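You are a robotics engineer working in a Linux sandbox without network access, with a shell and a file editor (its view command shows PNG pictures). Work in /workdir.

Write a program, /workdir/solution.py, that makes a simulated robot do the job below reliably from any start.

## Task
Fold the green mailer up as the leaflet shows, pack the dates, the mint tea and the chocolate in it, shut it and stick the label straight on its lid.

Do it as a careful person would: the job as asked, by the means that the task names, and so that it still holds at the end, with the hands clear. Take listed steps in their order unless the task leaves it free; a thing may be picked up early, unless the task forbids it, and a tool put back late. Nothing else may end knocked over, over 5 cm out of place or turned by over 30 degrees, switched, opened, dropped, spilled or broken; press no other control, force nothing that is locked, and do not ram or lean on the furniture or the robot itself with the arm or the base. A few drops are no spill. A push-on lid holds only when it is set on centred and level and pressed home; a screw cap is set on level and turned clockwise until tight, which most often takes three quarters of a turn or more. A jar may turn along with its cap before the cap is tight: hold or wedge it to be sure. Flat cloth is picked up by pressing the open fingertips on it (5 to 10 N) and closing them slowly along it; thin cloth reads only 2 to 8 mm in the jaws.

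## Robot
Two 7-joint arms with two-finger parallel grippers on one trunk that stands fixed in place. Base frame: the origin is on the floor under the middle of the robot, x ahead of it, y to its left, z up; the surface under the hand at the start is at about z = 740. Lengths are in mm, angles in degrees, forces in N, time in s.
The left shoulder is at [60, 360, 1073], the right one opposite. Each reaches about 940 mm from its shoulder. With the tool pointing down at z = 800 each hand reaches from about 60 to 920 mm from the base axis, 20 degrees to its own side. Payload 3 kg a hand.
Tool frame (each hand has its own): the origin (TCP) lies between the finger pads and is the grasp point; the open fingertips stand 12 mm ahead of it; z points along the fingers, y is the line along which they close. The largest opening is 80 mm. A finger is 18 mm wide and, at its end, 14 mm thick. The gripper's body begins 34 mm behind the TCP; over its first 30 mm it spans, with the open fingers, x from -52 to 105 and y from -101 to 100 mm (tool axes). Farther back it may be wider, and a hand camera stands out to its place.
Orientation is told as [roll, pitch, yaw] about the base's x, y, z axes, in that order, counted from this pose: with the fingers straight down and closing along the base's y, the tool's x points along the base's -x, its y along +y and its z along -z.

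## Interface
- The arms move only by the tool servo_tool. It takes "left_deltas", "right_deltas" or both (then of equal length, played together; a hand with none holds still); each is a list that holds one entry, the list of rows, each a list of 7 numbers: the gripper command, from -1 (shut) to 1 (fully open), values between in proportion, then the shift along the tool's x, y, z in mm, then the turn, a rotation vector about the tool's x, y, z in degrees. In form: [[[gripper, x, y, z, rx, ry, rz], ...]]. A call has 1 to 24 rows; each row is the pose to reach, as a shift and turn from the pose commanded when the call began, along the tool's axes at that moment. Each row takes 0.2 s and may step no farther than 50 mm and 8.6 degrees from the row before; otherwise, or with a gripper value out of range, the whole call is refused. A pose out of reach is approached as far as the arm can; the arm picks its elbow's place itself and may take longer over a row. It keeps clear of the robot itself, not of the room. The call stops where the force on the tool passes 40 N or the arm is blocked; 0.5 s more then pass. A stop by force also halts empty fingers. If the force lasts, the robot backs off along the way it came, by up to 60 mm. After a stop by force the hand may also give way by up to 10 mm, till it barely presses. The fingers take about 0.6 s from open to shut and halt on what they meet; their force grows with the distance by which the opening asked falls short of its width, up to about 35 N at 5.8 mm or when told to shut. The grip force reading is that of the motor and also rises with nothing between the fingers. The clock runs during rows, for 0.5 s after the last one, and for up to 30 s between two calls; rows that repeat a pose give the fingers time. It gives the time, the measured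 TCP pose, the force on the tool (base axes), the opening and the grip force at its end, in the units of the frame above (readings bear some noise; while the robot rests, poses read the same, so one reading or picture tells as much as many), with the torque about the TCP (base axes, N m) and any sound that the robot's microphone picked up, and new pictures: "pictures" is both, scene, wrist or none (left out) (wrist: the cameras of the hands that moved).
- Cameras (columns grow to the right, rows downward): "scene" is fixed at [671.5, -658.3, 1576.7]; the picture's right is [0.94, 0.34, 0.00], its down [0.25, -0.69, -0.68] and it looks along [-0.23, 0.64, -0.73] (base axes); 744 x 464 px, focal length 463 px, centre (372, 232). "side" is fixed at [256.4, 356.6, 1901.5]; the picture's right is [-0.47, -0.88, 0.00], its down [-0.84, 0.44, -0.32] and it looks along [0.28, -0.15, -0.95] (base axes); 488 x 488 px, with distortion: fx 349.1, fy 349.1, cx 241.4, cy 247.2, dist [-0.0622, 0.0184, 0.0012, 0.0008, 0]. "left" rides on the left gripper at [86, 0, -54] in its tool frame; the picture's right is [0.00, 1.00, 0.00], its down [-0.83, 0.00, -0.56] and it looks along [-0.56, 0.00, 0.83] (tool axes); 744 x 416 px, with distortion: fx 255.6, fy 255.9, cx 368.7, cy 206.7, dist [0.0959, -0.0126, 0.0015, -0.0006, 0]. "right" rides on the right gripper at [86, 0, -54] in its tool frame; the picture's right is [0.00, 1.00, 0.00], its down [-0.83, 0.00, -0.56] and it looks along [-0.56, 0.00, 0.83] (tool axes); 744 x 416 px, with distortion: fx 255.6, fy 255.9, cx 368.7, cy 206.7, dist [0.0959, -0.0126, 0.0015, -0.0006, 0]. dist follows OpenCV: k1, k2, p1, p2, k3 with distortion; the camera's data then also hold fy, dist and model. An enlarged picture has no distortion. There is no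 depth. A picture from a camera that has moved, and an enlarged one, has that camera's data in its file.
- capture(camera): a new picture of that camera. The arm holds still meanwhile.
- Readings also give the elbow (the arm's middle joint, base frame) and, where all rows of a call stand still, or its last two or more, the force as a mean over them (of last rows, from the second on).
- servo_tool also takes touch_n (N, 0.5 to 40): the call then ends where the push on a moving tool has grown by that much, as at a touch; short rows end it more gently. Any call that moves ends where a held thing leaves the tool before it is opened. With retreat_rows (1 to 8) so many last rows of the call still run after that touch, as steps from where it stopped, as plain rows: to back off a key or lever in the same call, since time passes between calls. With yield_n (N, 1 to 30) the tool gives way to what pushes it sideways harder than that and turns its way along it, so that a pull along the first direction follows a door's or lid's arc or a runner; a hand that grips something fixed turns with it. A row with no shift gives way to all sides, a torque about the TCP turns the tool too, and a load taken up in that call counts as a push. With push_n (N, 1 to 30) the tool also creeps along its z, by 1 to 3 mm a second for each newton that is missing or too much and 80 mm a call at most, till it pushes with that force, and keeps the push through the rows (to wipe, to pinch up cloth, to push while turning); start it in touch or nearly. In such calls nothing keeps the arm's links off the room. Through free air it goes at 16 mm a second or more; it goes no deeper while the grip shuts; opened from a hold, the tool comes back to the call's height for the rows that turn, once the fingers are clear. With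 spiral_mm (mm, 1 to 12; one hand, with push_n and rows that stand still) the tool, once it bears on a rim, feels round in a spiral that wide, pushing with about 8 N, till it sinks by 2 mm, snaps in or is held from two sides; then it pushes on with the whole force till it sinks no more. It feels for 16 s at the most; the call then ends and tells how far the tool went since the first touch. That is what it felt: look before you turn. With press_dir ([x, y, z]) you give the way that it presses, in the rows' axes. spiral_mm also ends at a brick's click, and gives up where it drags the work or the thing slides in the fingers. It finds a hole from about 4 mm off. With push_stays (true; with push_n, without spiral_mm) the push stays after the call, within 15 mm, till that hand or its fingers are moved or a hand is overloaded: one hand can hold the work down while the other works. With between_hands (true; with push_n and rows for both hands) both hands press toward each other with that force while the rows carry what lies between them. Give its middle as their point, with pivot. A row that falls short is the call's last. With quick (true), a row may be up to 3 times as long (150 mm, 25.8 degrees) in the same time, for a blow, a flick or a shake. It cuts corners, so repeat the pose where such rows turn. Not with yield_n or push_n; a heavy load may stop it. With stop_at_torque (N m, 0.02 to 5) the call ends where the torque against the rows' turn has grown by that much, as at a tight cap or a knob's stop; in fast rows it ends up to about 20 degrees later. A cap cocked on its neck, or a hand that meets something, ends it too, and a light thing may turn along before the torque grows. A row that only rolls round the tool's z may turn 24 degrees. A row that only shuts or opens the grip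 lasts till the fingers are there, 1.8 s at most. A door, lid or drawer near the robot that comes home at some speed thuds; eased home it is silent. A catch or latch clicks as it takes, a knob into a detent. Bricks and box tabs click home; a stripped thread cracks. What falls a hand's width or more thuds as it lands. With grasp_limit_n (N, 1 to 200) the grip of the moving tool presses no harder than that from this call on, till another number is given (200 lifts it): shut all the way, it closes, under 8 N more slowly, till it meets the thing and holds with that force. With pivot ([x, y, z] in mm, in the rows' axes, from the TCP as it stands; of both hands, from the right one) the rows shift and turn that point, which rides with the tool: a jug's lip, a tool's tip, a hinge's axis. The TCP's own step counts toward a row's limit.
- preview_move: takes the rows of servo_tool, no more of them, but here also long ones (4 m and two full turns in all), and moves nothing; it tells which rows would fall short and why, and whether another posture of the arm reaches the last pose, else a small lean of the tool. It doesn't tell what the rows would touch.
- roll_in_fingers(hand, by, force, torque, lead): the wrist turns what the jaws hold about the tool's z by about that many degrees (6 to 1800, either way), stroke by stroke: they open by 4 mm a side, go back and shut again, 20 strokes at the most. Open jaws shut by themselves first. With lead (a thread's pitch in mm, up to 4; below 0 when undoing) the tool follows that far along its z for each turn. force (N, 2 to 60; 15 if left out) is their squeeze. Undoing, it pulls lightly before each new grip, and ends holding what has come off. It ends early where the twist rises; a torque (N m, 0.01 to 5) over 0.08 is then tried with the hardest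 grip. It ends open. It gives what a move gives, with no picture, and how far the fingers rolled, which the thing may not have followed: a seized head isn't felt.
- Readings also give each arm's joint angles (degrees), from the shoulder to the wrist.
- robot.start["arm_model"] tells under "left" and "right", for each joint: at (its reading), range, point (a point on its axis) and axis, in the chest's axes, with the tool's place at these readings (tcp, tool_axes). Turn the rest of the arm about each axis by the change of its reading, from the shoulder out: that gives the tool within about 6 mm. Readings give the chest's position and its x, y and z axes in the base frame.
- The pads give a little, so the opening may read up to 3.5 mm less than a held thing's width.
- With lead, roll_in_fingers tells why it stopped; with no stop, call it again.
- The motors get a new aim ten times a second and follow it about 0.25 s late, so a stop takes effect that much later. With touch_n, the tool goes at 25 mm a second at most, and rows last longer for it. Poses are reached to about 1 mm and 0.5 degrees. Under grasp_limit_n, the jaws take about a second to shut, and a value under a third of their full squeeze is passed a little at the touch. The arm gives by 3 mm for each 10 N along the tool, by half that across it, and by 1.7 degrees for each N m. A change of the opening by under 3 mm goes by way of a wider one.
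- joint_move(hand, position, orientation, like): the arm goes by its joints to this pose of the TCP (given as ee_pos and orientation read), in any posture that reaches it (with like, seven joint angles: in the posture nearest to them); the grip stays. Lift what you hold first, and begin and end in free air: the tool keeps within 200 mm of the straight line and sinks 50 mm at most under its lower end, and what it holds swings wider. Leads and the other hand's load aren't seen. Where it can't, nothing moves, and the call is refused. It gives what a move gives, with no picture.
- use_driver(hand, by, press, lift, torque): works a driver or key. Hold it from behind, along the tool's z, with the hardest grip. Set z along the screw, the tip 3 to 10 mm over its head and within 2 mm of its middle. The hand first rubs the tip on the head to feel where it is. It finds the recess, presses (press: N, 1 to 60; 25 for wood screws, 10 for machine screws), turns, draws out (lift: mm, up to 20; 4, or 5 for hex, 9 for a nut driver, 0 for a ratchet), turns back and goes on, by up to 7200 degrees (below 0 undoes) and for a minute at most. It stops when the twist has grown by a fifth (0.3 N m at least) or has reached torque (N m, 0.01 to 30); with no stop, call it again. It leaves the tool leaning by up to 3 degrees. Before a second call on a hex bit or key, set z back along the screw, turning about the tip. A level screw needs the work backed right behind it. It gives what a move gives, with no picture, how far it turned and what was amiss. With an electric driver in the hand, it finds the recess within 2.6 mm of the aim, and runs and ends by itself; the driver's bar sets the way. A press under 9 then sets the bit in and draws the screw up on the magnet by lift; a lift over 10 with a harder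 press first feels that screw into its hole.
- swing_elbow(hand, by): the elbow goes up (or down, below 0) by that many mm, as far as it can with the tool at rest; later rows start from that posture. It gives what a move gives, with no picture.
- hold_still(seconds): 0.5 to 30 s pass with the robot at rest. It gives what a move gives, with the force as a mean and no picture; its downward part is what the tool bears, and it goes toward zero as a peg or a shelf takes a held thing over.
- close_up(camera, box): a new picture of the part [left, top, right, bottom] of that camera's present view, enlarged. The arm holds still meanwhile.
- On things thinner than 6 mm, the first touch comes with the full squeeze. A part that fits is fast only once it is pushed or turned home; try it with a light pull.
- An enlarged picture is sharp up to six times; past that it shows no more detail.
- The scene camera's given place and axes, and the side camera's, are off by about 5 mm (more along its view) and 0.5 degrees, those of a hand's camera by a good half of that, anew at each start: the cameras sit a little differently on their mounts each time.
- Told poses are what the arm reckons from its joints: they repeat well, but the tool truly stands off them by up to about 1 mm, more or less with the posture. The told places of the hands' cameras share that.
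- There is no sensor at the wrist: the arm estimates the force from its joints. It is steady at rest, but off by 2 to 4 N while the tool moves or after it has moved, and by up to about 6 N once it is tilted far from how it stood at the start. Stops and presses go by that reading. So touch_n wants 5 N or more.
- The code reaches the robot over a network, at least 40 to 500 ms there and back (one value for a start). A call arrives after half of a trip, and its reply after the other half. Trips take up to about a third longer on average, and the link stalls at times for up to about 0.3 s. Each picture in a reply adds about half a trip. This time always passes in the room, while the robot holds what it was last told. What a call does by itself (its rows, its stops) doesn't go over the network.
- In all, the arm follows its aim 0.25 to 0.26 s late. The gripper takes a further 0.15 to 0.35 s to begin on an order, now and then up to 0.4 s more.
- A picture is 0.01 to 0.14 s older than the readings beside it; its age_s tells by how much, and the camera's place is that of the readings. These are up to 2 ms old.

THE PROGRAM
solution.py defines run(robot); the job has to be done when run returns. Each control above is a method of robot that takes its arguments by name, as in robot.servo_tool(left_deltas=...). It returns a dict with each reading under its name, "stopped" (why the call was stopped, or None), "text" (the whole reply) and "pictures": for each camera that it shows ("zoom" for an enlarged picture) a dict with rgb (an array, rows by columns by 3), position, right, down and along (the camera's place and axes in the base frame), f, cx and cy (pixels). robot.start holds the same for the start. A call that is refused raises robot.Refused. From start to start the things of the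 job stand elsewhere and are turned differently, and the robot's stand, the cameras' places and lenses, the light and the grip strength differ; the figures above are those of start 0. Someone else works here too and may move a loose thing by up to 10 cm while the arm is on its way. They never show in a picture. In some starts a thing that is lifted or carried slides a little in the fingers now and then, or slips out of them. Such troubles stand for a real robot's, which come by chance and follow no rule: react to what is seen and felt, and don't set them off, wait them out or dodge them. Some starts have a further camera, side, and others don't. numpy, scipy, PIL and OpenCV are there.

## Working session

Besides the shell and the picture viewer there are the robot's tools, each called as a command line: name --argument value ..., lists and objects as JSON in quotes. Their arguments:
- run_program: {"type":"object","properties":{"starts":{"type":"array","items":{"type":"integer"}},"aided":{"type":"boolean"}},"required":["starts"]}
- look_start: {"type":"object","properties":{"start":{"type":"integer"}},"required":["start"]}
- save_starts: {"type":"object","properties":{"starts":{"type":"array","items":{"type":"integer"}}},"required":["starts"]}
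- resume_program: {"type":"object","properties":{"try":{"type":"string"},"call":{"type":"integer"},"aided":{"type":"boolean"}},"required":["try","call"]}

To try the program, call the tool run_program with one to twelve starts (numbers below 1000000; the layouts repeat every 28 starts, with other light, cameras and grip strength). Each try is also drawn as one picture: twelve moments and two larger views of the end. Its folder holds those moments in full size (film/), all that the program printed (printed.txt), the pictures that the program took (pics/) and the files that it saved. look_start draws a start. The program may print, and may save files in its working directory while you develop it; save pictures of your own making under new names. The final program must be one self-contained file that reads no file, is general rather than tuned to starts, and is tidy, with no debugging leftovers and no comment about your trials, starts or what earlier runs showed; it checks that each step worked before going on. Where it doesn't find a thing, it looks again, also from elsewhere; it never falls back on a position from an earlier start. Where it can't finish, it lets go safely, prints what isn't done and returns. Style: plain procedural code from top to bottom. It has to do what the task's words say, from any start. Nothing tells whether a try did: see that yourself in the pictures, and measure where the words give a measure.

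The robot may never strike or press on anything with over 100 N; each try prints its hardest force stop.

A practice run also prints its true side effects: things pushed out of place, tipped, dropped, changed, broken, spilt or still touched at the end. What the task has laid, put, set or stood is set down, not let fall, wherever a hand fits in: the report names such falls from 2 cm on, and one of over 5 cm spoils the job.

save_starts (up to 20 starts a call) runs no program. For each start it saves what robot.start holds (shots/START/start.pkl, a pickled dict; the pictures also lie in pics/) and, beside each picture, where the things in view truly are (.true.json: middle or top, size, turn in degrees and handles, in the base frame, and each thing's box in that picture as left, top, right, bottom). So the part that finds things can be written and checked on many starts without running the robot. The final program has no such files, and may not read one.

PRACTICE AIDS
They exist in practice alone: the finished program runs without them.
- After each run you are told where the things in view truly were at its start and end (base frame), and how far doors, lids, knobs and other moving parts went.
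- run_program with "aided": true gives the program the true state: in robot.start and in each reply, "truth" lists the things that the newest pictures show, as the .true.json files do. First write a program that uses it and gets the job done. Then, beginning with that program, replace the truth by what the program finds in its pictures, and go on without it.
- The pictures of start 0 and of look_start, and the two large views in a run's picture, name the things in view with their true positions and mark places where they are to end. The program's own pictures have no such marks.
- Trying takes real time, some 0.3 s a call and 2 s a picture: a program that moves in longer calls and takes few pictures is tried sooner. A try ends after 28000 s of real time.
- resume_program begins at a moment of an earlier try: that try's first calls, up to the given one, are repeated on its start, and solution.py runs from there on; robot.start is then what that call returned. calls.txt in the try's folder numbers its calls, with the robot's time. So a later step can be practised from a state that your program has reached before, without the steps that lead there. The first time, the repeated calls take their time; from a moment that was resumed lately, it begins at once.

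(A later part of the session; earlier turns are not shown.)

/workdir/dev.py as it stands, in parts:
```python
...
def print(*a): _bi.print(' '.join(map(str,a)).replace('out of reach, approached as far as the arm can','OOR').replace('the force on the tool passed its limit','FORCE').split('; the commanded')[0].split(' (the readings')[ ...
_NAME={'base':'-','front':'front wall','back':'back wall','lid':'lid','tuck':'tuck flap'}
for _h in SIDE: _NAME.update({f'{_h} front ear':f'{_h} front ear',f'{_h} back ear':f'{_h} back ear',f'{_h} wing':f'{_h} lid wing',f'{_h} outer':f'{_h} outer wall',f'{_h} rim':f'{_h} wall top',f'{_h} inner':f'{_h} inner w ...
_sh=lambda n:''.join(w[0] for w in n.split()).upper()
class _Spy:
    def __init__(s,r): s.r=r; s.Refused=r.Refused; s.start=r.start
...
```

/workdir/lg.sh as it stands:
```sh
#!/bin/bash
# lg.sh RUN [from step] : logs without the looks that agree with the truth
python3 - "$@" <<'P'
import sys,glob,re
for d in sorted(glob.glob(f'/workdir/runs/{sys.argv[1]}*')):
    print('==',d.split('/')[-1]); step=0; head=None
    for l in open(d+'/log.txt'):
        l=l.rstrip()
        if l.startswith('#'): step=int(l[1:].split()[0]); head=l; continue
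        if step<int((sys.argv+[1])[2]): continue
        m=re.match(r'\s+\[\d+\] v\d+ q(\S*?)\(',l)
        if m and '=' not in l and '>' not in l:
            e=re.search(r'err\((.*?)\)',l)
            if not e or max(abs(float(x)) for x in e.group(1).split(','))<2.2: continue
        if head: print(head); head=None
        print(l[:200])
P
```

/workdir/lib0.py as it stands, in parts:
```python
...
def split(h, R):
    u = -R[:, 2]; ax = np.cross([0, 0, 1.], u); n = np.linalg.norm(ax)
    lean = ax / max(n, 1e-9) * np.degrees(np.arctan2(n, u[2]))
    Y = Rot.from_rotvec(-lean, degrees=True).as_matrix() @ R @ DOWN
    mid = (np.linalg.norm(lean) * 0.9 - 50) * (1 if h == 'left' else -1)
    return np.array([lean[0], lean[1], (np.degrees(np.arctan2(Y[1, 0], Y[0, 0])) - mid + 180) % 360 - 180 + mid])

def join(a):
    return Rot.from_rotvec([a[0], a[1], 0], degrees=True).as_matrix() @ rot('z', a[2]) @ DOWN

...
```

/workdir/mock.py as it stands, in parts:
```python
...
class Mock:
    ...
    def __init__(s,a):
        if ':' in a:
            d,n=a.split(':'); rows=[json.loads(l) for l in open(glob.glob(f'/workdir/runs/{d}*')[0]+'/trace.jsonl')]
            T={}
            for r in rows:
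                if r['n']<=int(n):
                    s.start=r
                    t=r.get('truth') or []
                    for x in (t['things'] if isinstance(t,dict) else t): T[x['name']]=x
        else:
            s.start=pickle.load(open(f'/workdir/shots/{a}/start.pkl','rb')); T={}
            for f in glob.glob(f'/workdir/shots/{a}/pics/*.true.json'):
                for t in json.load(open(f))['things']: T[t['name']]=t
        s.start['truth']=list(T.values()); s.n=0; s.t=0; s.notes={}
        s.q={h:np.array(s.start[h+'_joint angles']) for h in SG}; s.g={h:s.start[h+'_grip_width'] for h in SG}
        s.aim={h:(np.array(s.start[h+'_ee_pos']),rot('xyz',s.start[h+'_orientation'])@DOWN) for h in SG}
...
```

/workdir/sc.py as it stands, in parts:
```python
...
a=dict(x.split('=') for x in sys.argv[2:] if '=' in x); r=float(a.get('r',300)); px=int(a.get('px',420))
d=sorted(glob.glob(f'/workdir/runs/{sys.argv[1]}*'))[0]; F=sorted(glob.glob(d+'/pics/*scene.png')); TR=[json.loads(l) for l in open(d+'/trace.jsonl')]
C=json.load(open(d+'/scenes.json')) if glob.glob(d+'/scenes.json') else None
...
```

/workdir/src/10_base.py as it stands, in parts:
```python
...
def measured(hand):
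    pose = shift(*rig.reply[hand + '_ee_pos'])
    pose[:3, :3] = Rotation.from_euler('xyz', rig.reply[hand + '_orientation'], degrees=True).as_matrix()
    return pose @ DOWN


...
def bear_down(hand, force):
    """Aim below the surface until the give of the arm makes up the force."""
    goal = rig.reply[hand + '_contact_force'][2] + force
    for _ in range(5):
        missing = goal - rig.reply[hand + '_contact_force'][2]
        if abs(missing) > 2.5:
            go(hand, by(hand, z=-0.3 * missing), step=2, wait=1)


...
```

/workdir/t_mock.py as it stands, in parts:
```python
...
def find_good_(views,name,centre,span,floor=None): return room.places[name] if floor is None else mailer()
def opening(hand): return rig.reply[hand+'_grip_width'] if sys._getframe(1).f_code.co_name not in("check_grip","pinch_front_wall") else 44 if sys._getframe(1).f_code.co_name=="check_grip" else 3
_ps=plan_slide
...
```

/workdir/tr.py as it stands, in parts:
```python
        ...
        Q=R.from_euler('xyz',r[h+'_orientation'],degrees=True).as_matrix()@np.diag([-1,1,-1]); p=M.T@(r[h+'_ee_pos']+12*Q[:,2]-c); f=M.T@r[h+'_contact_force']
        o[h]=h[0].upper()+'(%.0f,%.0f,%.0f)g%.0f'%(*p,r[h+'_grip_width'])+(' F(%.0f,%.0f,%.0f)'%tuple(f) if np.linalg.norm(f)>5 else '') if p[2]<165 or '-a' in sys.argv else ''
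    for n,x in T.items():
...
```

run_program --starts '[24,2,8,12,20,7]' --aided true

```text
start 24: the program ran to its end; ended at 1226 s after 610 calls; force stops 0; side effects: none; picture: runs/070_start24/film.png
truly, at the start (base frame, mm): green mailer middle [406.0, -34.0, 741.0], turned -116.0 degrees; dates middle [592.0, 343.0, 757.0], turned -110.0 degrees; green mailer inside top [410.0, -35.0, 743.0], turned -116.0 degrees; mint tea middle [512.0, 373.0, 757.0], turned -110.0 degrees; chocolate middle [432.0, 402.0, 757.0], turned -110.0 degrees; label middle [453.0, -409.0, 815.0], turned -117.0 degrees; beige work board middle [512.0, 373.0, 744.0], turned -110.0 degrees; green mailer lid middle [563.0, -111.0, 741.0], turned to -0.0 degrees (shut 90.0, open 0.0); green mailer back wall middle [486.0, -73.0, 741.0], turned to -0.0 degrees (shut 90.0, open 0.0); green mailer right lid wing middle [510.0, -217.0, 741.0], turned to 0.0 degrees (shut 90.0, open 0.0); green mailer tuck flap middle [637.0, -147.0, 741.0], turned to -0.0 degrees (shut 90.0, open 0.0); green mailer right back ear middle [430.0, -182.0, 741.0], turned to 0.0 degrees (shut 90.0, open 0.0); green mailer left inner wall middle [503.0, 163.0, 741.0], turned to 0.0 degrees (shut 90.0, open 0.0); green mailer left lid wing middle [615.0, -4.0, 741.0], turned to 0.0 degrees (shut 90.0, open 0.0); green mailer left wall top middle [486.0, 128.0, 741.0], turned to 0.0 degrees (shut 90.0, open 0.0); green mailer left back ear middle [538.0, 38.0, 741.0], turned to 0.0 degrees (shut 90.0, open 0.0)
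truly, at the end (base frame, mm): green mailer middle [451.0, 9.0, 741.0], turned -90.0 degrees; dates middle [455.0, 11.0, 751.0], turned -90.0 degrees; green mailer inside top [455.0, 9.0, 743.0], turned -90.0 degrees; label middle [447.0, -11.0, 814.0], turned -90.0 degrees; green mailer left inner wall middle [451.0, 220.0, 775.0], turned to 23.5 degrees (shut 90.0, open 0.0); green mailer left wall top middle [451.0, 187.0, 755.0], turned to -1.1 degrees (shut 90.0, open 0.0); green mailer left front ear middle [417.0, 110.0, 779.0], turned to 85.6 degrees (shut 90.0, open 0.0); green mailer left lid wing middle [456.0, 98.0, 786.0], turned to 94.9 degrees (shut 90.0, open 0.0); green mailer left back ear middle [480.0, 110.0, 777.0], turned to 86.2 degrees (shut 90.0, open 0.0); green mailer left outer wall middle [451.0, 148.0, 748.0], turned to 10.2 degrees (shut 90.0, open 0.0); label feeder middle [495.0, -431.0, 777.0], turned -117.0 degrees; green mailer right wall top middle [451.0, -92.0, 815.0], turned to 85.5 degrees (shut 90.0, open 0.0); green mailer lid middle [454.0, 9.0, 812.0], turned to 93.7 degrees (shut 90.0, open 0.0); green mailer right outer wall middle [451.0, -95.0, 778.0], turned to 89.6 degrees (shut 90.0, open 0.0); green mailer right front ear middle [418.0, -92.0, 779.0], turned to 89.4 degrees (shut 90.0, open 0.0); green mailer tuck flap middle [403.0, 8.0, 777.0], turned to 85.5 degrees (shut 90.0, open 0.0)
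truly, parts that move: green mailer lid turns from 90 (shut) to 0 (open) degrees: -0 at the start, -92.2 to 93.7 on the way, 93.7 at the end; green mailer back wall turns from 90 (shut) to 0 (open) degrees: -0 at the start, -0 to 148.2 on the way, 88.9 at the end; green mailer right lid wing turns from 90 (shut) to 0 (open) degrees: 0 at the start, -0.1 to 157.9 on the way, 91.5 at the end; green mailer tuck flap turns from 90 (shut) to 0 (open) degrees: -0 at the start, -0 to 107.2 on the way, 85.5 at the end; green mailer right back ear turns from 90 (shut) to 0 (open) degrees: 0 at the start, -27.8 to 144.9 on the way, 89.4 at the end; green mailer left inner wall turns from 90 (shut) to 0 (open) degrees: 0 at the start, 0 to 56.6 on the way, 23.5 at the end; green mailer left lid wing turns from 90 (shut) to 0 (open) degrees: 0 at the start, -12 to 161.7 on the way, 94.9 at the end; green mailer left wall top turns from 90 (shut) to 0 (open) degrees: 0 at the start, -1.8 to 14.5 on the way, -1.1 at the end

start 2: the program ran to its end; ended at 1163 s after 514 calls; force stops 0; side effects: none; picture: runs/070_start2/film.png
truly, at the start (base frame, mm): green mailer middle [564.0, 95.0, 741.0], turned -60.0 degrees; dates middle [707.0, 394.0, 757.0], turned -106.0 degrees; green mailer inside top [568.0, 97.0, 743.0], turned -60.0 degrees; mint tea middle [626.0, 418.0, 757.0], turned -106.0 degrees; chocolate middle [544.0, 443.0, 757.0], turned -106.0 degrees; label middle [609.0, -311.0, 815.0], turned -73.0 degrees; green mailer right front ear middle [551.0, -55.0, 741.0], turned to -0.0 degrees (shut 90.0, open 0.0); green mailer right outer wall middle [634.0, -26.0, 741.0], turned to -0.0 degrees (shut 90.0, open 0.0); green mailer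 front wall middle [488.0, 51.0, 741.0], turned to -0.0 degrees (shut 90.0, open 0.0); green mailer right wall top middle [654.0, -61.0, 741.0], turned to 0.0 degrees (shut 90.0, open 0.0); green mailer right inner wall middle [674.0, -95.0, 741.0], turned to 0.0 degrees (shut 90.0, open 0.0); green mailer right back ear middle [701.0, 32.0, 741.0], turned to 0.0 degrees (shut 90.0, open 0.0); green mailer left inner wall middle [455.0, 284.0, 741.0], turned to 0.0 degrees (shut 90.0, open 0.0); green mailer back wall middle [641.0, 139.0, 741.0], turned to -0.0 degrees (shut 90.0, open 0.0); green mailer left wall top middle [475.0, 251.0, 741.0], turned to 0.0 degrees (shut 90.0, open 0.0); green mailer left front ear middle [428.0, 158.0, 741.0], turned to -0.0 degrees (shut 90.0, open 0.0)
truly, at the end (base frame, mm): green mailer middle [531.0, 29.0, 741.0], turned -90.0 degrees; dates middle [535.0, 32.0, 751.0], turned -90.0 degrees; green mailer inside top [535.0, 29.0, 743.0], turned -90.0 degrees; mint tea middle [535.0, 29.0, 767.0], turned -90.0 degrees; chocolate middle [535.0, 30.0, 783.0], turned -90.0 degrees; label middle [528.0, 12.0, 814.0], turned -90.0 degrees; green mailer left wall top middle [532.0, 129.0, 815.0], turned to 84.5 degrees (shut 90.0, open 0.0); green mailer left outer wall middle [532.0, 133.0, 778.0], turned to 89.6 degrees (shut 90.0, open 0.0); green mailer left front ear middle [498.0, 129.0, 779.0], turned to 89.4 degrees (shut 90.0, open 0.0); green mailer left inner wall middle [532.0, 126.0, 780.0], turned to 94.9 degrees (shut 90.0, open 0.0); green mailer left lid wing middle [536.0, 118.0, 786.0], turned to 95.9 degrees (shut 90.0, open 0.0); green mailer left back ear middle [561.0, 129.0, 777.0], turned to 89.5 degrees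 (shut 90.0, open 0.0); label feeder middle [655.0, -297.0, 777.0], turned -73.0 degrees; green mailer lid middle [534.0, 29.0, 812.0], turned to 93.2 degrees (shut 90.0, open 0.0); green mailer right wall top middle [531.0, -71.0, 815.0], turned to 88.0 degrees (shut 90.0, open 0.0); green mailer right outer wall middle [531.0, -74.0, 778.0], turned to 89.6 degrees (shut 90.0, open 0.0)
truly, parts that move: green mailer right front ear turns from 90 (shut) to 0 (open) degrees: -0 at the start, -18.5 to 148.2 on the way, 89.4 at the end; green mailer right outer wall turns from 90 (shut) to 0 (open) degrees: -0 at the start, -0 to 90.3 on the way, 89.6 at the end; green mailer front wall turns from 90 (shut) to 0 (open) degrees: -0 at the start, -0 to 144.8 on the way, 83 at the end; green mailer right wall top turns from 90 (shut) to 0 (open) degrees: 0 at the start, 0 to 90.5 on the way, 88 at the end; green mailer right inner wall turns from 90 (shut) to 0 (open) degrees: 0 at the start, 0 to 110.5 on the way, 91.5 at the end; green mailer right back ear turns from 90 (shut) to 0 (open) degrees: 0 at the start, -27.7 to 146.1 on the way, 89.5 at the end; green mailer left inner wall turns from 90 (shut) to 0 (open) degrees: 0 at the start, -0.1 to 110.1 on the way, 94.9 at the end; green mailer back wall turns from 90 (shut) to 0 (open) degrees: -0 at the start, -0 to 147.7 on the way, 89.4 at the end

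start 8: the program ran to its end; ended at 541 s after 265 calls; force stops 2, the hardest at 46 N; side effects: none; picture: runs/070_start8/film.png
truly, at the start (base frame, mm): green mailer middle [606.0, 13.0, 741.0], turned 64.0 degrees; dates middle [530.0, 392.0, 757.0], turned 173.0 degrees; green mailer inside top [603.0, 15.0, 743.0], turned 64.0 degrees; mint tea middle [541.0, 476.0, 757.0], turned 173.0 degrees; chocolate middle [551.0, 560.0, 757.0], turned 173.0 degrees; label middle [431.0, -315.0, 815.0], turned -81.0 degrees; beige work board middle [541.0, 476.0, 744.0], turned 173.0 degrees; green mailer back wall middle [527.0, 52.0, 741.0], turned to -0.0 degrees (shut 90.0, open 0.0); green mailer left outer wall middle [545.0, -113.0, 741.0], turned to -0.0 degrees (shut 90.0, open 0.0); green mailer front wall middle [685.0, -26.0, 741.0], turned to 0.0 degrees (shut 90.0, open 0.0); green mailer left back ear middle [474.0, -59.0, 741.0], turned to 0.0 degrees (shut 90.0, open 0.0); green mailer left front ear middle [630.0, -136.0, 741.0], turned to -0.0 degrees (shut 90.0, open 0.0); green mailer left wall top middle [527.0, -149.0, 741.0], turned to 0.0 degrees (shut 90.0, open 0.0); green mailer lid middle [450.0, 90.0, 741.0], turned to -0.0 degrees (shut 90.0, open 0.0); green mailer right back ear middle [583.0, 161.0, 741.0], turned to 0.0 degrees (shut 90.0, open 0.0); green mailer right outer wall middle [668.0, 138.0, 741.0], turned to -0.0 degrees (shut 90.0, open 0.0)
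truly, at the end (base frame, mm): green mailer middle [462.0, 32.0, 741.0], turned -89.0 degrees; dates middle [530.0, 392.0, 757.0], turned 173.0 degrees; green mailer inside top [466.0, 32.0, 743.0], turned -89.0 degrees; mint tea middle [541.0, 476.0, 757.0], turned 173.0 degrees; chocolate middle [551.0, 560.0, 757.0], turned 173.0 degrees; label middle [431.0, -315.0, 815.0], turned -81.0 degrees; green mailer right lid wing middle [521.0, -86.0, 863.0], turned to 6.6 degrees (shut 90.0, open 0.0); green mailer left lid wing middle [522.0, 152.0, 863.0], turned to 1.2 degrees (shut 90.0, open 0.0); green mailer left wall top middle [461.0, 181.0, 801.0], turned to 52.4 degrees (shut 90.0, open 0.0); green mailer left inner wall middle [461.0, 149.0, 821.0], turned to 49.2 degrees (shut 90.0, open 0.0); green mailer right front ear middle [407.0, -91.0, 776.0], turned to -3.6 degrees (shut 90.0, open 0.0); green mailer left outer wall middle [461.0, 159.0, 770.0], turned to 50.2 degrees (shut 90.0, open 0.0); green mailer left front ear middle [429.0, 134.0, 779.0], turned to 85.4 degrees (shut 90.0, open 0.0); green mailer right inner wall middle [464.0, -186.0, 742.0], turned to 0.1 degrees (shut 90.0, open 0.0); green mailer right wall top middle [464.0, -148.0, 742.0], turned to 0.3 degrees (shut 90.0, open 0.0); green mailer left back ear middle [493.0, 135.0, 778.0], turned to 84.5 degrees (shut 90.0, open 0.0)
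truly, parts that move: green mailer back wall turns from 90 (shut) to 0 (open) degrees: -0 at the start, -0 to 148 on the way, 85.1 at the end; green mailer left outer wall turns from 90 (shut) to 0 (open) degrees: -0 at the start, -4 to 90 on the way, 50.2 at the end; green mailer front wall turns from 90 (shut) to 0 (open) degrees: 0 at the start, 0 to 143.7 on the way, 84.2 at the end; green mailer left back ear turns from 90 (shut) to 0 (open) degrees: 0 at the start, -27.8 to 146.3 on the way, 84.5 at the end; green mailer left front ear turns from 90 (shut) to 0 (open) degrees: -0 at the start, -15.8 to 149.5 on the way, 85.4 at the end; green mailer left wall top turns from 90 (shut) to 0 (open) degrees: 0 at the start, -0.6 to 85 on the way, 52.4 at the end; green mailer lid turns from 90 (shut) to 0 (open) degrees: -0 at the start, -0.1 to 14.4 on the way, 1 at the end; green mailer right back ear turns from 90 (shut) to 0 (open) degrees: 0 at the start, -27.8 to 0.1 on the way, -10.3 at the end

start 12: the program ran to its end; ended at 603 s after 286 calls; force stops 2, the hardest at 43 N; side effects: none; picture: runs/070_start12/film.png
truly, at the start (base frame, mm): green mailer middle [566.0, -14.0, 741.0], turned -96.0 degrees; dates middle [754.0, 376.0, 757.0], turned -1.0 degrees; green mailer inside top [570.0, -14.0, 743.0], turned -96.0 degrees; mint tea middle [753.0, 291.0, 757.0], turned -1.0 degrees; chocolate middle [752.0, 206.0, 757.0], turned -1.0 degrees; label middle [609.0, -347.0, 815.0], turned -120.0 degrees; green mailer right outer wall middle [552.0, -153.0, 741.0], turned to -0.0 degrees (shut 90.0, open 0.0); green mailer right wall top middle [548.0, -193.0, 741.0], turned to 0.0 degrees (shut 90.0, open 0.0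); green mailer right front ear middle [467.0, -127.0, 741.0], turned to -0.0 degrees (shut 90.0, open 0.0); green mailer right back ear middle [640.0, -145.0, 741.0], turned to 0.0 degrees (shut 90.0, open 0.0); green mailer right inner wall middle [544.0, -232.0, 741.0], turned to 0.0 degrees (shut 90.0, open 0.0); green mailer front wall middle [479.0, -5.0, 741.0], turned to -0.0 degrees (shut 90.0, open 0.0); green mailer back wall middle [654.0, -23.0, 741.0], turned to -0.0 degrees (shut 90.0, open 0.0); green mailer right lid wing middle [726.0, -150.0, 741.0], turned to 0.0 degrees (shut 90.0, open 0.0); green mailer lid middle [740.0, -32.0, 741.0], turned to -0.0 degrees (shut 90.0, open 0.0); label feeder middle [651.0, -371.0, 777.0], turned -120.0 degrees
truly, at the end (base frame, mm): green mailer middle [540.0, 34.0, 741.0], turned -91.0 degrees; dates middle [754.0, 376.0, 757.0], turned -1.0 degrees; green mailer inside top [544.0, 34.0, 743.0], turned -91.0 degrees; mint tea middle [753.0, 291.0, 757.0], turned -1.0 degrees; chocolate middle [752.0, 206.0, 757.0], turned -1.0 degrees; label middle [609.0, -347.0, 815.0], turned -120.0 degrees; green mailer left lid wing middle [600.0, 152.0, 863.0], turned to 1.3 degrees (shut 90.0, open 0.0); green mailer right lid wing middle [596.0, -86.0, 863.0], turned to 2.4 degrees (shut 90.0, open 0.0); green mailer left inner wall middle [542.0, 151.0, 822.0], turned to 47.4 degrees (shut 90.0, open 0.0); green mailer left wall top middle [542.0, 183.0, 801.0], turned to 53.1 degrees (shut 90.0, open 0.0); green mailer right front ear middle [483.0, -88.0, 776.0], turned to -0.6 degrees (shut 90.0, open 0.0); green mailer left outer wall middle [542.0, 161.0, 770.0], turned to 50.5 degrees (shut 90.0, open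 0.0); green mailer left front ear middle [509.0, 136.0, 779.0], turned to 85.4 degrees (shut 90.0, open 0.0); green mailer right inner wall middle [537.0, -185.0, 742.0], turned to 0.1 degrees (shut 90.0, open 0.0); green mailer right wall top middle [538.0, -146.0, 742.0], turned to 0.2 degrees (shut 90.0, open 0.0); green mailer left back ear middle [573.0, 133.0, 778.0], turned to 90.6 degrees (shut 90.0, open 0.0)
truly, parts that move: green mailer right outer wall turns from 90 (shut) to 0 (open) degrees: -0 at the start, -0.3 to 2.7 on the way, 0 at the end; green mailer right wall top turns from 90 (shut) to 0 (open) degrees: 0 at the start, -0.1 to 0.3 on the way, 0.2 at the end; green mailer right front ear turns from 90 (shut) to 0 (open) degrees: -0 at the start, -12.9 to -0 on the way, -0.6 at the end; green mailer right back ear turns from 90 (shut) to 0 (open) degrees: 0 at the start, -27.8 to 0.1 on the way, -9.5 at the end; green mailer right inner wall turns from 90 (shut) to 0 (open) degrees: 0 at the start, 0 to 0.2 on the way, 0.1 at the end; green mailer front wall turns from 90 (shut) to 0 (open) degrees: -0 at the start, -0 to 142.6 on the way, 84.5 at the end; green mailer back wall turns from 90 (shut) to 0 (open) degrees: -0 at the start, -0 to 148.1 on the way, 86.2 at the end; green mailer right lid wing turns from 90 (shut) to 0 (open) degrees: 0 at the start, 0 to 15.2 on the way, 2.4 at the end

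start 20: the program ran to its end; ended at 1174 s after 557 calls; force stops 1, the hardest at 40 N; side effects: none; picture: runs/070_start20/film.png
truly, at the start (base frame, mm): green mailer middle [592.0, 91.0, 741.0], turned -119.0 degrees; dates middle [620.0, 380.0, 757.0], turned -153.0 degrees; green mailer inside top [595.0, 89.0, 743.0], turned -119.0 degrees; mint tea middle [582.0, 456.0, 757.0], turned -153.0 degrees; chocolate middle [544.0, 532.0, 757.0], turned -153.0 degrees; label middle [625.0, -308.0, 815.0], turned -108.0 degrees; beige work board middle [582.0, 456.0, 744.0], turned -153.0 degrees; green mailer right outer wall middle [524.0, -31.0, 741.0], turned to -0.0 degrees (shut 90.0, open 0.0); green mailer right wall top middle [505.0, -66.0, 741.0], turned to 0.0 degrees (shut 90.0, open 0.0); green mailer right back ear middle [608.0, -58.0, 741.0], turned to 0.0 degrees (shut 90.0, open 0.0); green mailer right inner wall middle [486.0, -100.0, 741.0], turned to 0.0 degrees (shut 90.0, open 0.0); green mailer right front ear middle [457.0, 26.0, 741.0], turned to -0.0 degrees (shut 90.0, open 0.0); green mailer left front ear middle [575.0, 241.0, 741.0], turned to -0.0 degrees (shut 90.0, open 0.0); green mailer back wall middle [669.0, 49.0, 741.0], turned to -0.0 degrees (shut 90.0, open 0.0); green mailer right lid wing middle [686.0, -97.0, 741.0], turned to 0.0 degrees (shut 90.0, open 0.0); green mailer front wall middle [515.0, 134.0, 741.0], turned to -0.0 degrees (shut 90.0, open 0.0)
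truly, at the end (base frame, mm): green mailer middle [531.0, 29.0, 741.0], turned -90.0 degrees; dates middle [535.0, 33.0, 751.0], turned 90.0 degrees; green mailer inside top [535.0, 29.0, 743.0], turned -90.0 degrees; mint tea middle [535.0, 30.0, 767.0], turned 89.0 degrees; chocolate middle [536.0, 28.0, 783.0], turned 90.0 degrees; label middle [525.0, 12.0, 814.0], turned -91.0 degrees; green mailer left wall top middle [532.0, 129.0, 815.0], turned to 86.4 degrees (shut 90.0, open 0.0); green mailer left outer wall middle [532.0, 132.0, 778.0], turned to 89.6 degrees (shut 90.0, open 0.0); green mailer left front ear middle [500.0, 129.0, 778.0], turned to 89.4 degrees (shut 90.0, open 0.0); green mailer left lid wing middle [536.0, 118.0, 786.0], turned to 95.3 degrees (shut 90.0, open 0.0); green mailer left inner wall middle [532.0, 125.0, 779.0], turned to 93.0 degrees (shut 90.0, open 0.0); green mailer left back ear middle [561.0, 129.0, 777.0], turned to 89.5 degrees (shut 90.0, open 0.0); label feeder middle [670.0, -323.0, 777.0], turned -108.0 degrees; green mailer right wall top middle [530.0, -71.0, 815.0], turned to 87.9 degrees (shut 90.0, open 0.0); green mailer lid middle [533.0, 29.0, 812.0], turned to 92.8 degrees (shut 90.0, open 0.0); green mailer right outer wall middle [530.0, -75.0, 778.0], turned to 89.6 degrees (shut 90.0, open 0.0)
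truly, parts that move: green mailer right outer wall turns from 90 (shut) to 0 (open) degrees: -0 at the start, -0 to 90.3 on the way, 89.6 at the end; green mailer right wall top turns from 90 (shut) to 0 (open) degrees: 0 at the start, -0.1 to 90.2 on the way, 87.9 at the end; green mailer right back ear turns from 90 (shut) to 0 (open) degrees: 0 at the start, -27.8 to 147.8 on the way, 89.5 at the end; green mailer right inner wall turns from 90 (shut) to 0 (open) degrees: 0 at the start, -0.1 to 110 on the way, 91.6 at the end; green mailer right front ear turns from 90 (shut) to 0 (open) degrees: -0 at the start, -16.9 to 146.6 on the way, 89.4 at the end; green mailer left front ear turns from 90 (shut) to 0 (open) degrees: -0 at the start, -16.9 to 147.6 on the way, 89.4 at the end; green mailer back wall turns from 90 (shut) to 0 (open) degrees: -0 at the start, -0 to 148.1 on the way, 89.8 at the end; green mailer right lid wing turns from 90 (shut) to 0 (open) degrees: 0 at the start, 0 to 160.4 on the way, 93.9 at the end

start 7: the program ran to its end; ended at 607 s after 294 calls; force stops 3, the hardest at 43 N; side effects: none; picture: runs/070_start7/film.png
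truly, at the start (base frame, mm): green mailer middle [523.0, -4.0, 741.0], turned -116.0 degrees; dates middle [614.0, 397.0, 757.0], turned -113.0 degrees; green mailer inside top [527.0, -6.0, 743.0], turned -116.0 degrees; mint tea middle [535.0, 429.0, 757.0], turned -113.0 degrees; chocolate middle [457.0, 462.0, 757.0], turned -113.0 degrees; label middle [538.0, -263.0, 815.0], turned -115.0 degrees; beige work board middle [535.0, 429.0, 744.0], turned -113.0 degrees; green mailer right outer wall middle [461.0, -130.0, 741.0], turned to -0.0 degrees (shut 90.0, open 0.0); green mailer right front ear middle [391.0, -76.0, 741.0], turned to -0.0 degrees (shut 90.0, open 0.0); green mailer front wall middle [445.0, 35.0, 741.0], turned to 0.0 degrees (shut 90.0, open 0.0); green mailer right back ear middle [547.0, -152.0, 741.0], turned to 0.0 degrees (shut 90.0, open 0.0); green mailer right wall top middle [444.0, -165.0, 741.0], turned to 0.0 degrees (shut 90.0, open 0.0); green mailer back wall middle [602.0, -43.0, 741.0], turned to -0.0 degrees (shut 90.0, open 0.0); green mailer right inner wall middle [427.0, -200.0, 741.0], turned to 0.0 degrees (shut 90.0, open 0.0); green mailer left front ear middle [500.0, 144.0, 741.0], turned to -0.0 degrees (shut 90.0, open 0.0); green mailer right lid wing middle [626.0, -187.0, 741.0], turned to 0.0 degrees (shut 90.0, open 0.0)
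truly, at the end (base frame, mm): green mailer middle [463.0, 41.0, 741.0], turned -91.0 degrees; dates middle [614.0, 397.0, 757.0], turned -113.0 degrees; green mailer inside top [467.0, 41.0, 743.0], turned -91.0 degrees; mint tea middle [535.0, 429.0, 757.0], turned -113.0 degrees; chocolate middle [457.0, 462.0, 757.0], turned -113.0 degrees; label middle [538.0, -263.0, 815.0], turned -115.0 degrees; green mailer left lid wing middle [527.0, 158.0, 863.0], turned to 1.3 degrees (shut 90.0, open 0.0); green mailer right lid wing middle [522.0, -79.0, 863.0], turned to 0.8 degrees (shut 90.0, open 0.0); green mailer left wall top middle [467.0, 190.0, 801.0], turned to 53.6 degrees (shut 90.0, open 0.0); green mailer left inner wall middle [466.0, 157.0, 820.0], turned to 49.3 degrees (shut 90.0, open 0.0); green mailer left outer wall middle [467.0, 168.0, 770.0], turned to 50.3 degrees (shut 90.0, open 0.0); green mailer right front ear middle [400.0, -79.0, 776.0], turned to -18.6 degrees (shut 90.0, open 0.0); green mailer left front ear middle [435.0, 142.0, 778.0], turned to 88.4 degrees (shut 90.0, open 0.0); green mailer right inner wall middle [458.0, -178.0, 742.0], turned to 0.0 degrees (shut 90.0, open 0.0); green mailer right wall top middle [459.0, -139.0, 742.0], turned to 0.1 degrees (shut 90.0, open 0.0); green mailer left back ear middle [498.0, 142.0, 778.0], turned to 84.7 degrees (shut 90.0, open 0.0)
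truly, parts that move: green mailer right outer wall turns from 90 (shut) to 0 (open) degrees: -0 at the start, -0 to 2.9 on the way, 0.3 at the end; green mailer right front ear turns from 90 (shut) to 0 (open) degrees: -0 at the start, -41.2 to 0.1 on the way, -18.6 at the end; green mailer front wall turns from 90 (shut) to 0 (open) degrees: 0 at the start, 0 to 151.9 on the way, 86.8 at the end; green mailer right back ear turns from 90 (shut) to 0 (open) degrees: 0 at the start, -25.3 to 0.2 on the way, -8.6 at the end; green mailer right wall top turns from 90 (shut) to 0 (open) degrees: 0 at the start, 0 to 0.1 on the way, 0.1 at the end; green mailer back wall turns from 90 (shut) to 0 (open) degrees: -0 at the start, -0 to 146.9 on the way, 84.8 at the end; green mailer right inner wall turns from 90 (shut) to 0 (open) degrees: 0 at the start, 0 to 0.1 on the way, 0 at the end; green mailer left front ear turns from 90 (shut) to 0 (open) degrees: -0 at the start, -41.2 to 147.5 on the way, 88.4 at the end
```

```bash
cd /workdir; for s in 8 12 7; do ./lg.sh 070_start$s | cut -c1-170 | head -42; done
```

```text
== 070_start8
#1 [13] t=20 raising the front wall
  [34] v13 q.98(356) (604,14,153) err(-0.6,1.4,0.1) F=41
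  T F=41
#2 [35] t=64 raising the back wall
  [43] v17 q.95(259) (608,12,153) err(-0.5,1.2,0.2) F=45/46
  [52] v19 q.98(401) (463,6,54) err(-0.6,0.6,-0.1) F=42
  [60] v23 q.94(200) (462,2,54) err(1.5,1.2,-0.0) F=43/47
  [68] v25 q.99(489) (459,32,1) err(0.1,0.5,0.4) F=41
  [85] v31 q.97(142) (459,30,1) err(-0.9,-0.4,-0.1) B=17/13 L=-6
  [89] v33 q.98(465) (459,31,1) err(-2.2,1.1,-0.0) tilt13 B=14
  T B=13 RW=7
#3 [90] t=176 folding the back wall
  [98] v37 q.94(218 RO) (447,31,1) err(-0.4,0.6,0.0) tilt9 F=59/65 B=18/13
  [106] v39 q.98(459) (449,31,1) err(-1.4,1.1,-0.0) tilt15 F=43
  [128] v45 q.97(225) (445,31,0) err(-0.7,1.4,0.2) B=87 LBE=-14/-12 RBE=-15/-12
  T B=88 LBE=-12 RBE=-12
#4 [129] t=267 folding the front wall
  [138] v47 q.98(290) (450,32,1) err(0.5,2.3,0.2) F=84 LFE=-4/-4 RFE=-3/-4
  T F=85 LFE=-4 RFE=-4
#6 [147] t=305 folding the left ears
  [175] v57 q.96(149) (453,30,1) err(0.6,-0.2,-0.4) LFE=88/88 LBE=86/86
  T B=78 LFE=88 LBE=86
#7 [176] t=365 raising the left wall
  [190] v59 q.95(222) (453,30,1) err(0.5,-0.8,0.1) B=77/77 LO=33 LI=11/7
  T F=88 LO=35 LR=3 LI=7
#8 [191] t=396 squaring the back wall
  [197] v61 q.96(234) (453,31,1) err(0.7,-1.0,0.2) B=88/88
  T B=87
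#9 [198] t=412 rolling the left wall in
  [211] v63 q.74(112 LBE LO LR)>.89(155 LBE) (454,34,1) err(1.2,0.5,-0.1) LO=49 LR=34/52 LI=90/49
Setback in rolling the left wall in: the left outer stands at 49 degrees
  T LO=53 LR=52 LI=49
  [220] v65 q.89(411 LI)>.91(424) (454,34,1) err(0.8,1.1,0.0) LI=84/49
  [223] v67 q.78(170 B) (456,33,1) err(2.6,0.3,-0.1) LI=83/49
  [231] v69 q.94(170) (458,33,1) err(0.5,0.2,-0.4) LI=83/49
  ![233] ['roll_side_wall:1075'] stopped in row 17 (left hand): FORCE at 42 N
Setback in rolling the left wall in: stopped in row 17 (left hand): FORCE at 42 N
  T LFE=84 LO=56 LR=56 LI=60
  [243] v71 q.91(437 LI)>.90(428 LI) (459,34,1) err(0.3,0.6,-0.3) LFE=90/84 LBE=90/85 LI=83/49
  [246] v73 q.77(164 B LFE) (461,33,1) err(1.9,-0.1,-0.4) LI=83/49
  [254] v75 q.94(168) (463,33,0) err(0.6,-0.4,0.2) LI=82/49
== 070_start12
#1 [13] t=20 raising the front wall
  [33] v13 q.98(505) (573,-16,-7) err(-0.2,-2.0,0.0) F=39
  T F=39
#2 [34] t=66 raising the back wall
  [51] v19 q.97(142) (573,-18,-7) err(-0.0,-2.1,0.7) B=13/11 L=-4
  [55] v21 q.97(465) (574,-17,-7) err(-1.3,-1.0,0.6) tilt12 B=12
  T B=12
#3 [56] t=109 folding the back wall
  [64] v25 q.96(243) (556,-14,-7) err(-3.5,-0.6,0.6) tilt6 F=64/66 B=18/12
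  [72] v27 q.88(328 B) (537,-100,-8) err(-0.1,-0.9,0.1) tilt13 F=61
  [76] v29 q.94(318) (536,-100,-8) err(-0.8,-0.6,-0.4) tilt13 F=44/40
  [80] v31 q.96(285) (521,-98,-9) err(-0.5,-0.5,0.4) tilt9 F=62/64
  [88] v33 q.97(456) (533,-100,-8) err(-0.4,-1.6,-0.1) tilt15 F=44
  [110] v39 q.98(227) (529,-98,-9) err(-0.6,-0.1,0.2) B=87 LBE=-15/-13 RBE=-17/-13
  T B=88 LBE=-13 RBE=-13
#4 [111] t=241 folding the front wall
  [120] v41 q.98(304) (537,-99,-7) err(0.9,0.4,-0.3) F=83 LFE=-1/-1 RFE=-1/-1
  T F=84
#6 [129] t=281 folding the left ears
  [133] v45 q.91(310) (541,-100,-7) err(5.2,-1.8,-0.5)
  [137] v47 q.88(220) (544,-103,-8) err(3.3,-3.2,0.3) F=86/87
  [155] v51 q.79(71 B) (532,30,-0) err(3.2,-1.8,0.6)
  [162] v53 q.86(123 B) (532,30,-1) err(3.2,-2.5,0.4) LFE=86/86 LBE=90/89
  T F=87 B=78 LFE=86 LBE=89
#7 [163] t=355 raising the left wall
  [177] v55 q.89(209 LFE) (531,32,-0) err(1.8,-0.8,-0.4) B=79/77 LO=-1 LI=2
Setback in raising the left wall: the left outer stands at -1 degrees
  [186] v57 q.98(535) (530,31,-0) err(0.3,-2.6,-0.3)
  [211] v63 q.89(201 LFE) (534,31,-0) err(1.9,-3.5,-0.2) B=78/77 LO=35 LI=4/1
  T LO=37 RBE=-9
#8 [212] t=449 squaring the back wall
  [218] v65 q.89(204 LFE) (534,31,-0) err(1.9,-2.6,-0.1) B=89/88
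  T B=88
#9 [219] t=466 rolling the left wall in
  [232] v67 q.77(116 LFE LBE) (535,33,-0) err(1.6,-2.3,-0.3) LO=48 LR=40/53 LI=89/48
Setback in rolling the left wall in: the left outer stands at 48 degrees
  T LO=54 LR=53 LI=48
  [241] v69 q.83(331 LR LI)>.89(385 LI) (534,34,-0) err(1.0,-1.3,-0.2) LI=88/48
  [244] v71 q.87(211 LFE) (534,34,-0) err(0.8,-1.2,-0.2) LI=86/48
  [252] v73 q.80(128 LFE) (536,33,-0) err(1.7,-1.7,-0.5) LI=86/47
  ![254] ['roll_side_wall:1075'] stopped in row 18 (left hand): FORCE at 43 N
== 070_start7
#1 [13] t=19 raising the front wall
  ![25] ['raise_front_wall:902', 'lift_by_edge:877'] stopped in row 3 (right hand): FORCE at 40 N
Setback in raising the front wall: stopped in row 3 (right hand): FORCE at 40 N
  [53] v19 q.96(463) (542,-14,-28) err(0.4,-0.1,-0.4) F=40
  T F=40
#2 [54] t=99 raising the back wall
  [62] v23 q.99(229) (541,-12,-29) err(1.6,-0.3,0.4) F=66/44
  [70] v25 q.97(375 RFE) (451,37,-1) err(0.6,0.1,-0.1) F=75
  [73] v27 q.71(82 B LO RFE)>.71(82 B LO RFE) (450,36,-1) err(0.4,-0.9,0.0) F=75/40
  [78] v29 q.56(24 B F LFE LO)>.56(24 B F LFE LO) (450,36,-1) err(-0.5,-1.3,0.2) F=76/40
  [86] v31 q.57(28 B F LFE LO)>.47(-7 F T LO RBE) (449,35,-1) err(-0.6,-0.6,0.7) F=75/40 B=15/14 L=-1
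  [90] v33 q.61(140 B F LFE RFE)>.61(140 B F LFE RFE) (451,37,-2) err(-1.3,0.6,0.5) tilt15 B=15 F=74/40
  T B=14
#3 [91] t=173 folding the back wall
  [94] v35 q.71(193 B F LFE RFE)>.71(193 B F LFE RFE) (451,36,-2) err(-1.5,0.4,0.5) tilt15
  [112] v39 q.90(154 RFE) (449,37,-2) err(-0.2,-0.1,-0.1) B=87 LBE=-13/-11 RBE=-13/-11
  T B=147 LBE=-11 RBE=-11
#4 [113] t=234 folding the front wall
  [121] v41 q.98(167) (449,37,-2) err(0.1,-0.1,-0.1) F=75 LFE=-3/0 RFE=0
Setback in folding the front wall: the front stands at 75 degrees
  T B=87
  [144] v47 q.72(106 F RFE)>.72(106 F RFE) (449,37,-2) err(0.2,0.3,-0.1) F=69 LFE=-5/0 RFE=-11
Setback in folding the front wall: the front stands at 69 degrees
  [152] v49 q.72(196 F LFE RFE)>.72(196 F LFE RFE)>.98(420) (449,37,-2) err(0.5,-0.8,-0.1)
  [167] v53 q.97(292) (455,38,-1) err(1.0,1.1,-0.0) F=88 LFE=-19/-19 RFE=-18/-19
  T F=90 LFE=-19 RFE=-19
#6 [176] t=370 folding the left ears
  [204] v63 q.97(168) (457,37,-2) err(0.5,-0.9,0.3) LFE=87/86 LBE=85/85
  T F=87 B=77 LFE=86 LBE=85
#7 [205] t=431 raising the left wall
  [219] v65 q.98(245) (459,37,-2) err(0.6,-0.8,0.0) B=77/76 LO=35 LI=4/1
  T LO=36
#8 [220] t=462 squaring the back wall
  [226] v67 q.98(250) (459,38,-2) err(0.8,-1.2,0.2) B=88/87
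  T B=87
#9 [227] t=479 rolling the left wall in
  [240] v69 q.88(171 LFE LBE) (459,40,-2) err(0.7,-1.2,-0.6) LO=48 LR=38/54 LI=89/49
Setback in rolling the left wall in: the left outer stands at 48 degrees
  T LFE=90 LBE=90 LO=54 LR=54 LI=49
  [249] v71 q.88(374 LI)>.89(404 LI) (459,40,-1) err(1.6,-1.4,-0.3) LI=72/49
  [252] v73 q.83(224 LFE LI) (458,40,-1) err(1.3,-1.0,-0.4) LI=72/49
```

```bash
cd /workdir && cat > tf.py <<'E'
"""tf.py RUN step [hand] [keys]: per call, the hand's tip/force and chosen true folds"""
import json,sys,glob,numpy as np
from scipy.spatial.transform import Rotation as R
AB=lambda n:''.join(w[0] for w in n.replace('green mailer','').split()).upper()
hand=sys.argv[3]; keys=sys.argv[4].split(','); only=sys.argv[5] if len(sys.argv)>5 else ''; nmax=int(sys.argv[6]) if len(sys.argv)>6 else 99
for d in sorted(glob.glob(f'/workdir/runs/{sys.argv[1]}')):
    print('==',d.split('/')[-1]); k=0; M=None
    for l in open(d+'/trace.jsonl'):
        r=json.loads(l); t=r.get('truth') or []; t=t['things'] if isinstance(t,dict) else t
        M=next((x for x in t if x['name']=='green mailer'),M)
        if r['step']!=int(sys.argv[2]) or not r['where'] or only not in r['where'][-1] or k>=nmax: continue
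        k+=1; T={AB(x['name']):x['now'] for x in t if 'now' in x}; Z=R.from_euler('z',M['yaw']+90,degrees=True).inv(); o=[]
        for h in hand.split(','):
            p=np.array(r[h+'_ee_pos'])+R.from_euler('xyz',r[h+'_orientation'],degrees=True).apply([0,0,-12]); p=Z.apply(p-[*M['centre'][:2],740])
            o.append('(%.0f,%.0f,%.0f)'%tuple(p)+'g%.0f'%r[h+'_grip_width']+' F(%.0f,%.0f,%.0f)'%tuple(Z.apply(r[h+'_contact_force'])))
        print(r['n'],r['where'][-1].split(':')[1],*o,*[f'{a}={T[a]:.0f}' for a in keys if a in T],r.get('heard') or '',*(['box',M['centre'][:2],M['yaw']+90,M['tilt']] if 'box' in keys else []))
E
python3 tf.py '070_start*' 9 left FW,BW,LFE,LBE,LOW,LWT,LIW roll_side 7
```

```text
== 070_start12
220 1070 (-16,284,75)g80 F(0,1,-0) FW=86 BW=88 LWT=1 LIW=1 
221 1071 (-17,157,132)g80 F(-2,0,1) FW=86 BW=88 LFE=88 LBE=89 LOW=80 LWT=12 LIW=13 
222 1072 (-17,100,67)g80 F(1,0,4) FW=86 BW=88 LFE=90 LBE=90 LOW=90 LWT=84 LIW=21 
223 1077 (-11,96,37)g18 F(-1,-0,4) FW=86 BW=88 LFE=89 LBE=89 LOW=90 LWT=87 LIW=80 
224 1078 (-11,96,37)g18 F(-5,1,15) FW=86 BW=88 LFE=89 LBE=89 LOW=90 LWT=86 LIW=81 
225 1079 (-9,96,31)g20 F(-2,0,21) FW=86 BW=88 LFE=89 LBE=89 LOW=89 LWT=84 LIW=84 
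226 1080 (-9,96,30)g40 F(-1,-0,4) FW=86 BW=88 LFE=89 LBE=89 LOW=89 LWT=87 LIW=69 
== 070_start2
203 1070 (-16,287,74)g80 F(0,2,4) FW=87 BW=87 LWT=1 LIW=1 
204 1071 (-21,159,133)g80 F(-1,2,4) FW=86 BW=86 LFE=89 LBE=89 LOW=84 LWT=8 LIW=7 
205 1072 (-20,101,67)g80 F(-0,2,4) FW=86 BW=86 LFE=89 LBE=89 LOW=90 LWT=92 LIW=13 
206 1077 (-14,99,38)g9 F(-1,6,9) FW=86 BW=86 LFE=90 LBE=90 LOW=90 LWT=70 LIW=110 
207 1078 (-14,99,38)g9 F(-6,9,23) FW=86 BW=86 LFE=90 LBE=90 LOW=90 LWT=70 LIW=110 
208 1079 (-13,99,30)g10 F(0,6,20) FW=86 BW=86 LFE=90 LBE=90 LOW=90 LWT=87 LIW=93 click
209 1080 (-13,100,30)g41 F(-0,-1,2) FW=86 BW=86 LFE=89 LBE=89 LOW=90 LWT=88 LIW=92 
== 070_start20
219 1070 (-19,290,71)g80 F(0,-3,-2) FW=87 BW=88 LWT=1 LIW=1 
220 1071 (-19,159,132)g80 F(1,-2,1) FW=87 BW=87 LFE=89 LBE=89 LOW=85 LWT=6 LIW=6 
221 1072 (-19,102,66)g80 F(-0,-3,1) FW=87 BW=87 LFE=90 LBE=90 LOW=90 LWT=95 LIW=11 
222 1077 (-12,100,38)g9 F(-1,0,5) FW=86 BW=87 LFE=90 LBE=90 LOW=90 LWT=69 LIW=111 
223 1078 (-12,100,38)g9 F(-6,1,16) FW=86 BW=87 LFE=90 LBE=90 LOW=90 LWT=69 LIW=111 
224 1079 (-12,100,30)g10 F(-4,2,22) FW=86 BW=87 LFE=90 LBE=90 LOW=90 LWT=90 LIW=90 click
225 1080 (-12,100,30)g41 F(1,-2,-1) FW=86 BW=87 LFE=89 LBE=89 LOW=90 LWT=90 LIW=90 
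== 070_start24
197 1070 (-16,269,93)g80 F(2,0,3) FW=87 BW=88 LWT=3 LIW=37 
198 1071 (-17,156,132)g80 F(3,1,-0) FW=87 BW=88 LFE=86 LBE=87 LWT=-0 LIW=29 
199 1072 (-17,99,67)g80 F(3,1,-0) FW=86 BW=88 LFE=86 LBE=87 LOW=20 LWT=-0 LIW=29 
200 1077 (-11,99,36)g3 F(2,5,1) FW=86 BW=87 LFE=91 LBE=87 LOW=20 LWT=-0 LIW=29 
201 1078 (-11,99,36)g3 F(-1,7,14) FW=87 BW=87 LFE=91 LBE=87 LOW=20 LWT=-0 LIW=29 
202 1079 (-10,97,22)g4 F(2,3,21) FW=88 BW=87 LFE=94 LBE=87 LOW=20 LWT=-0 LIW=29 
203 1080 (-11,98,23)g40 F(2,-1,0) FW=86 BW=87 LFE=86 LBE=87 LOW=20 LWT=-0 LIW=29 
== 070_start7
228 1070 (-18,290,70)g80 F(1,-1,-1) FW=86 BW=87 LWT=1 LIW=1 
229 1071 (-17,160,132)g80 F(-0,0,-2) FW=86 BW=86 LFE=88 LBE=88 LOW=80 LWT=12 LIW=13 
230 1072 (-17,102,66)g80 F(0,-0,1) FW=86 BW=86 LFE=89 LBE=89 LOW=90 LWT=88 LIW=19 
231 1077 (-10,96,36)g18 F(-2,-2,3) FW=86 BW=86 LFE=89 LBE=89 LOW=89 LWT=85 LIW=82 
232 1078 (-10,96,36)g18 F(-5,-1,14) FW=86 BW=86 LFE=89 LBE=89 LOW=90 LWT=83 LIW=84 
233 1079 (-10,96,31)g19 F(-5,2,23) FW=85 BW=86 LFE=89 LBE=89 LOW=89 LWT=83 LIW=85 
234 1080 (-8,96,31)g40 F(-2,2,3) FW=86 BW=86 LFE=89 LBE=89 LOW=89 LWT=83 LIW=86 
== 070_start8
199 1070 (-18,287,75)g80 F(0,-1,2) FW=87 BW=87 LWT=3 LIW=7 
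200 1071 (-19,159,133)g80 F(0,0,2) FW=87 BW=87 LFE=88 LBE=88 LOW=80 LWT=9 LIW=15 
201 1072 (-19,101,68)g80 F(-0,-1,3) FW=87 BW=87 LFE=89 LBE=89 LOW=89 LWT=82 LIW=23 
202 1077 (-13,97,37)g18 F(-2,-2,7) FW=86 BW=87 LFE=89 LBE=89 LOW=90 LWT=85 LIW=82 
203 1078 (-13,96,37)g17 F(-4,-1,18) FW=86 BW=87 LFE=90 LBE=90 LOW=90 LWT=83 LIW=84 
204 1079 (-11,97,31)g18 F(-6,1,25) FW=86 BW=87 LFE=89 LBE=89 LOW=89 LWT=82 LIW=87 
205 1080 (-11,96,31)g40 F(-1,-1,3) FW=86 BW=87 LFE=89 LBE=89 LOW=89 LWT=82 LIW=74 
```

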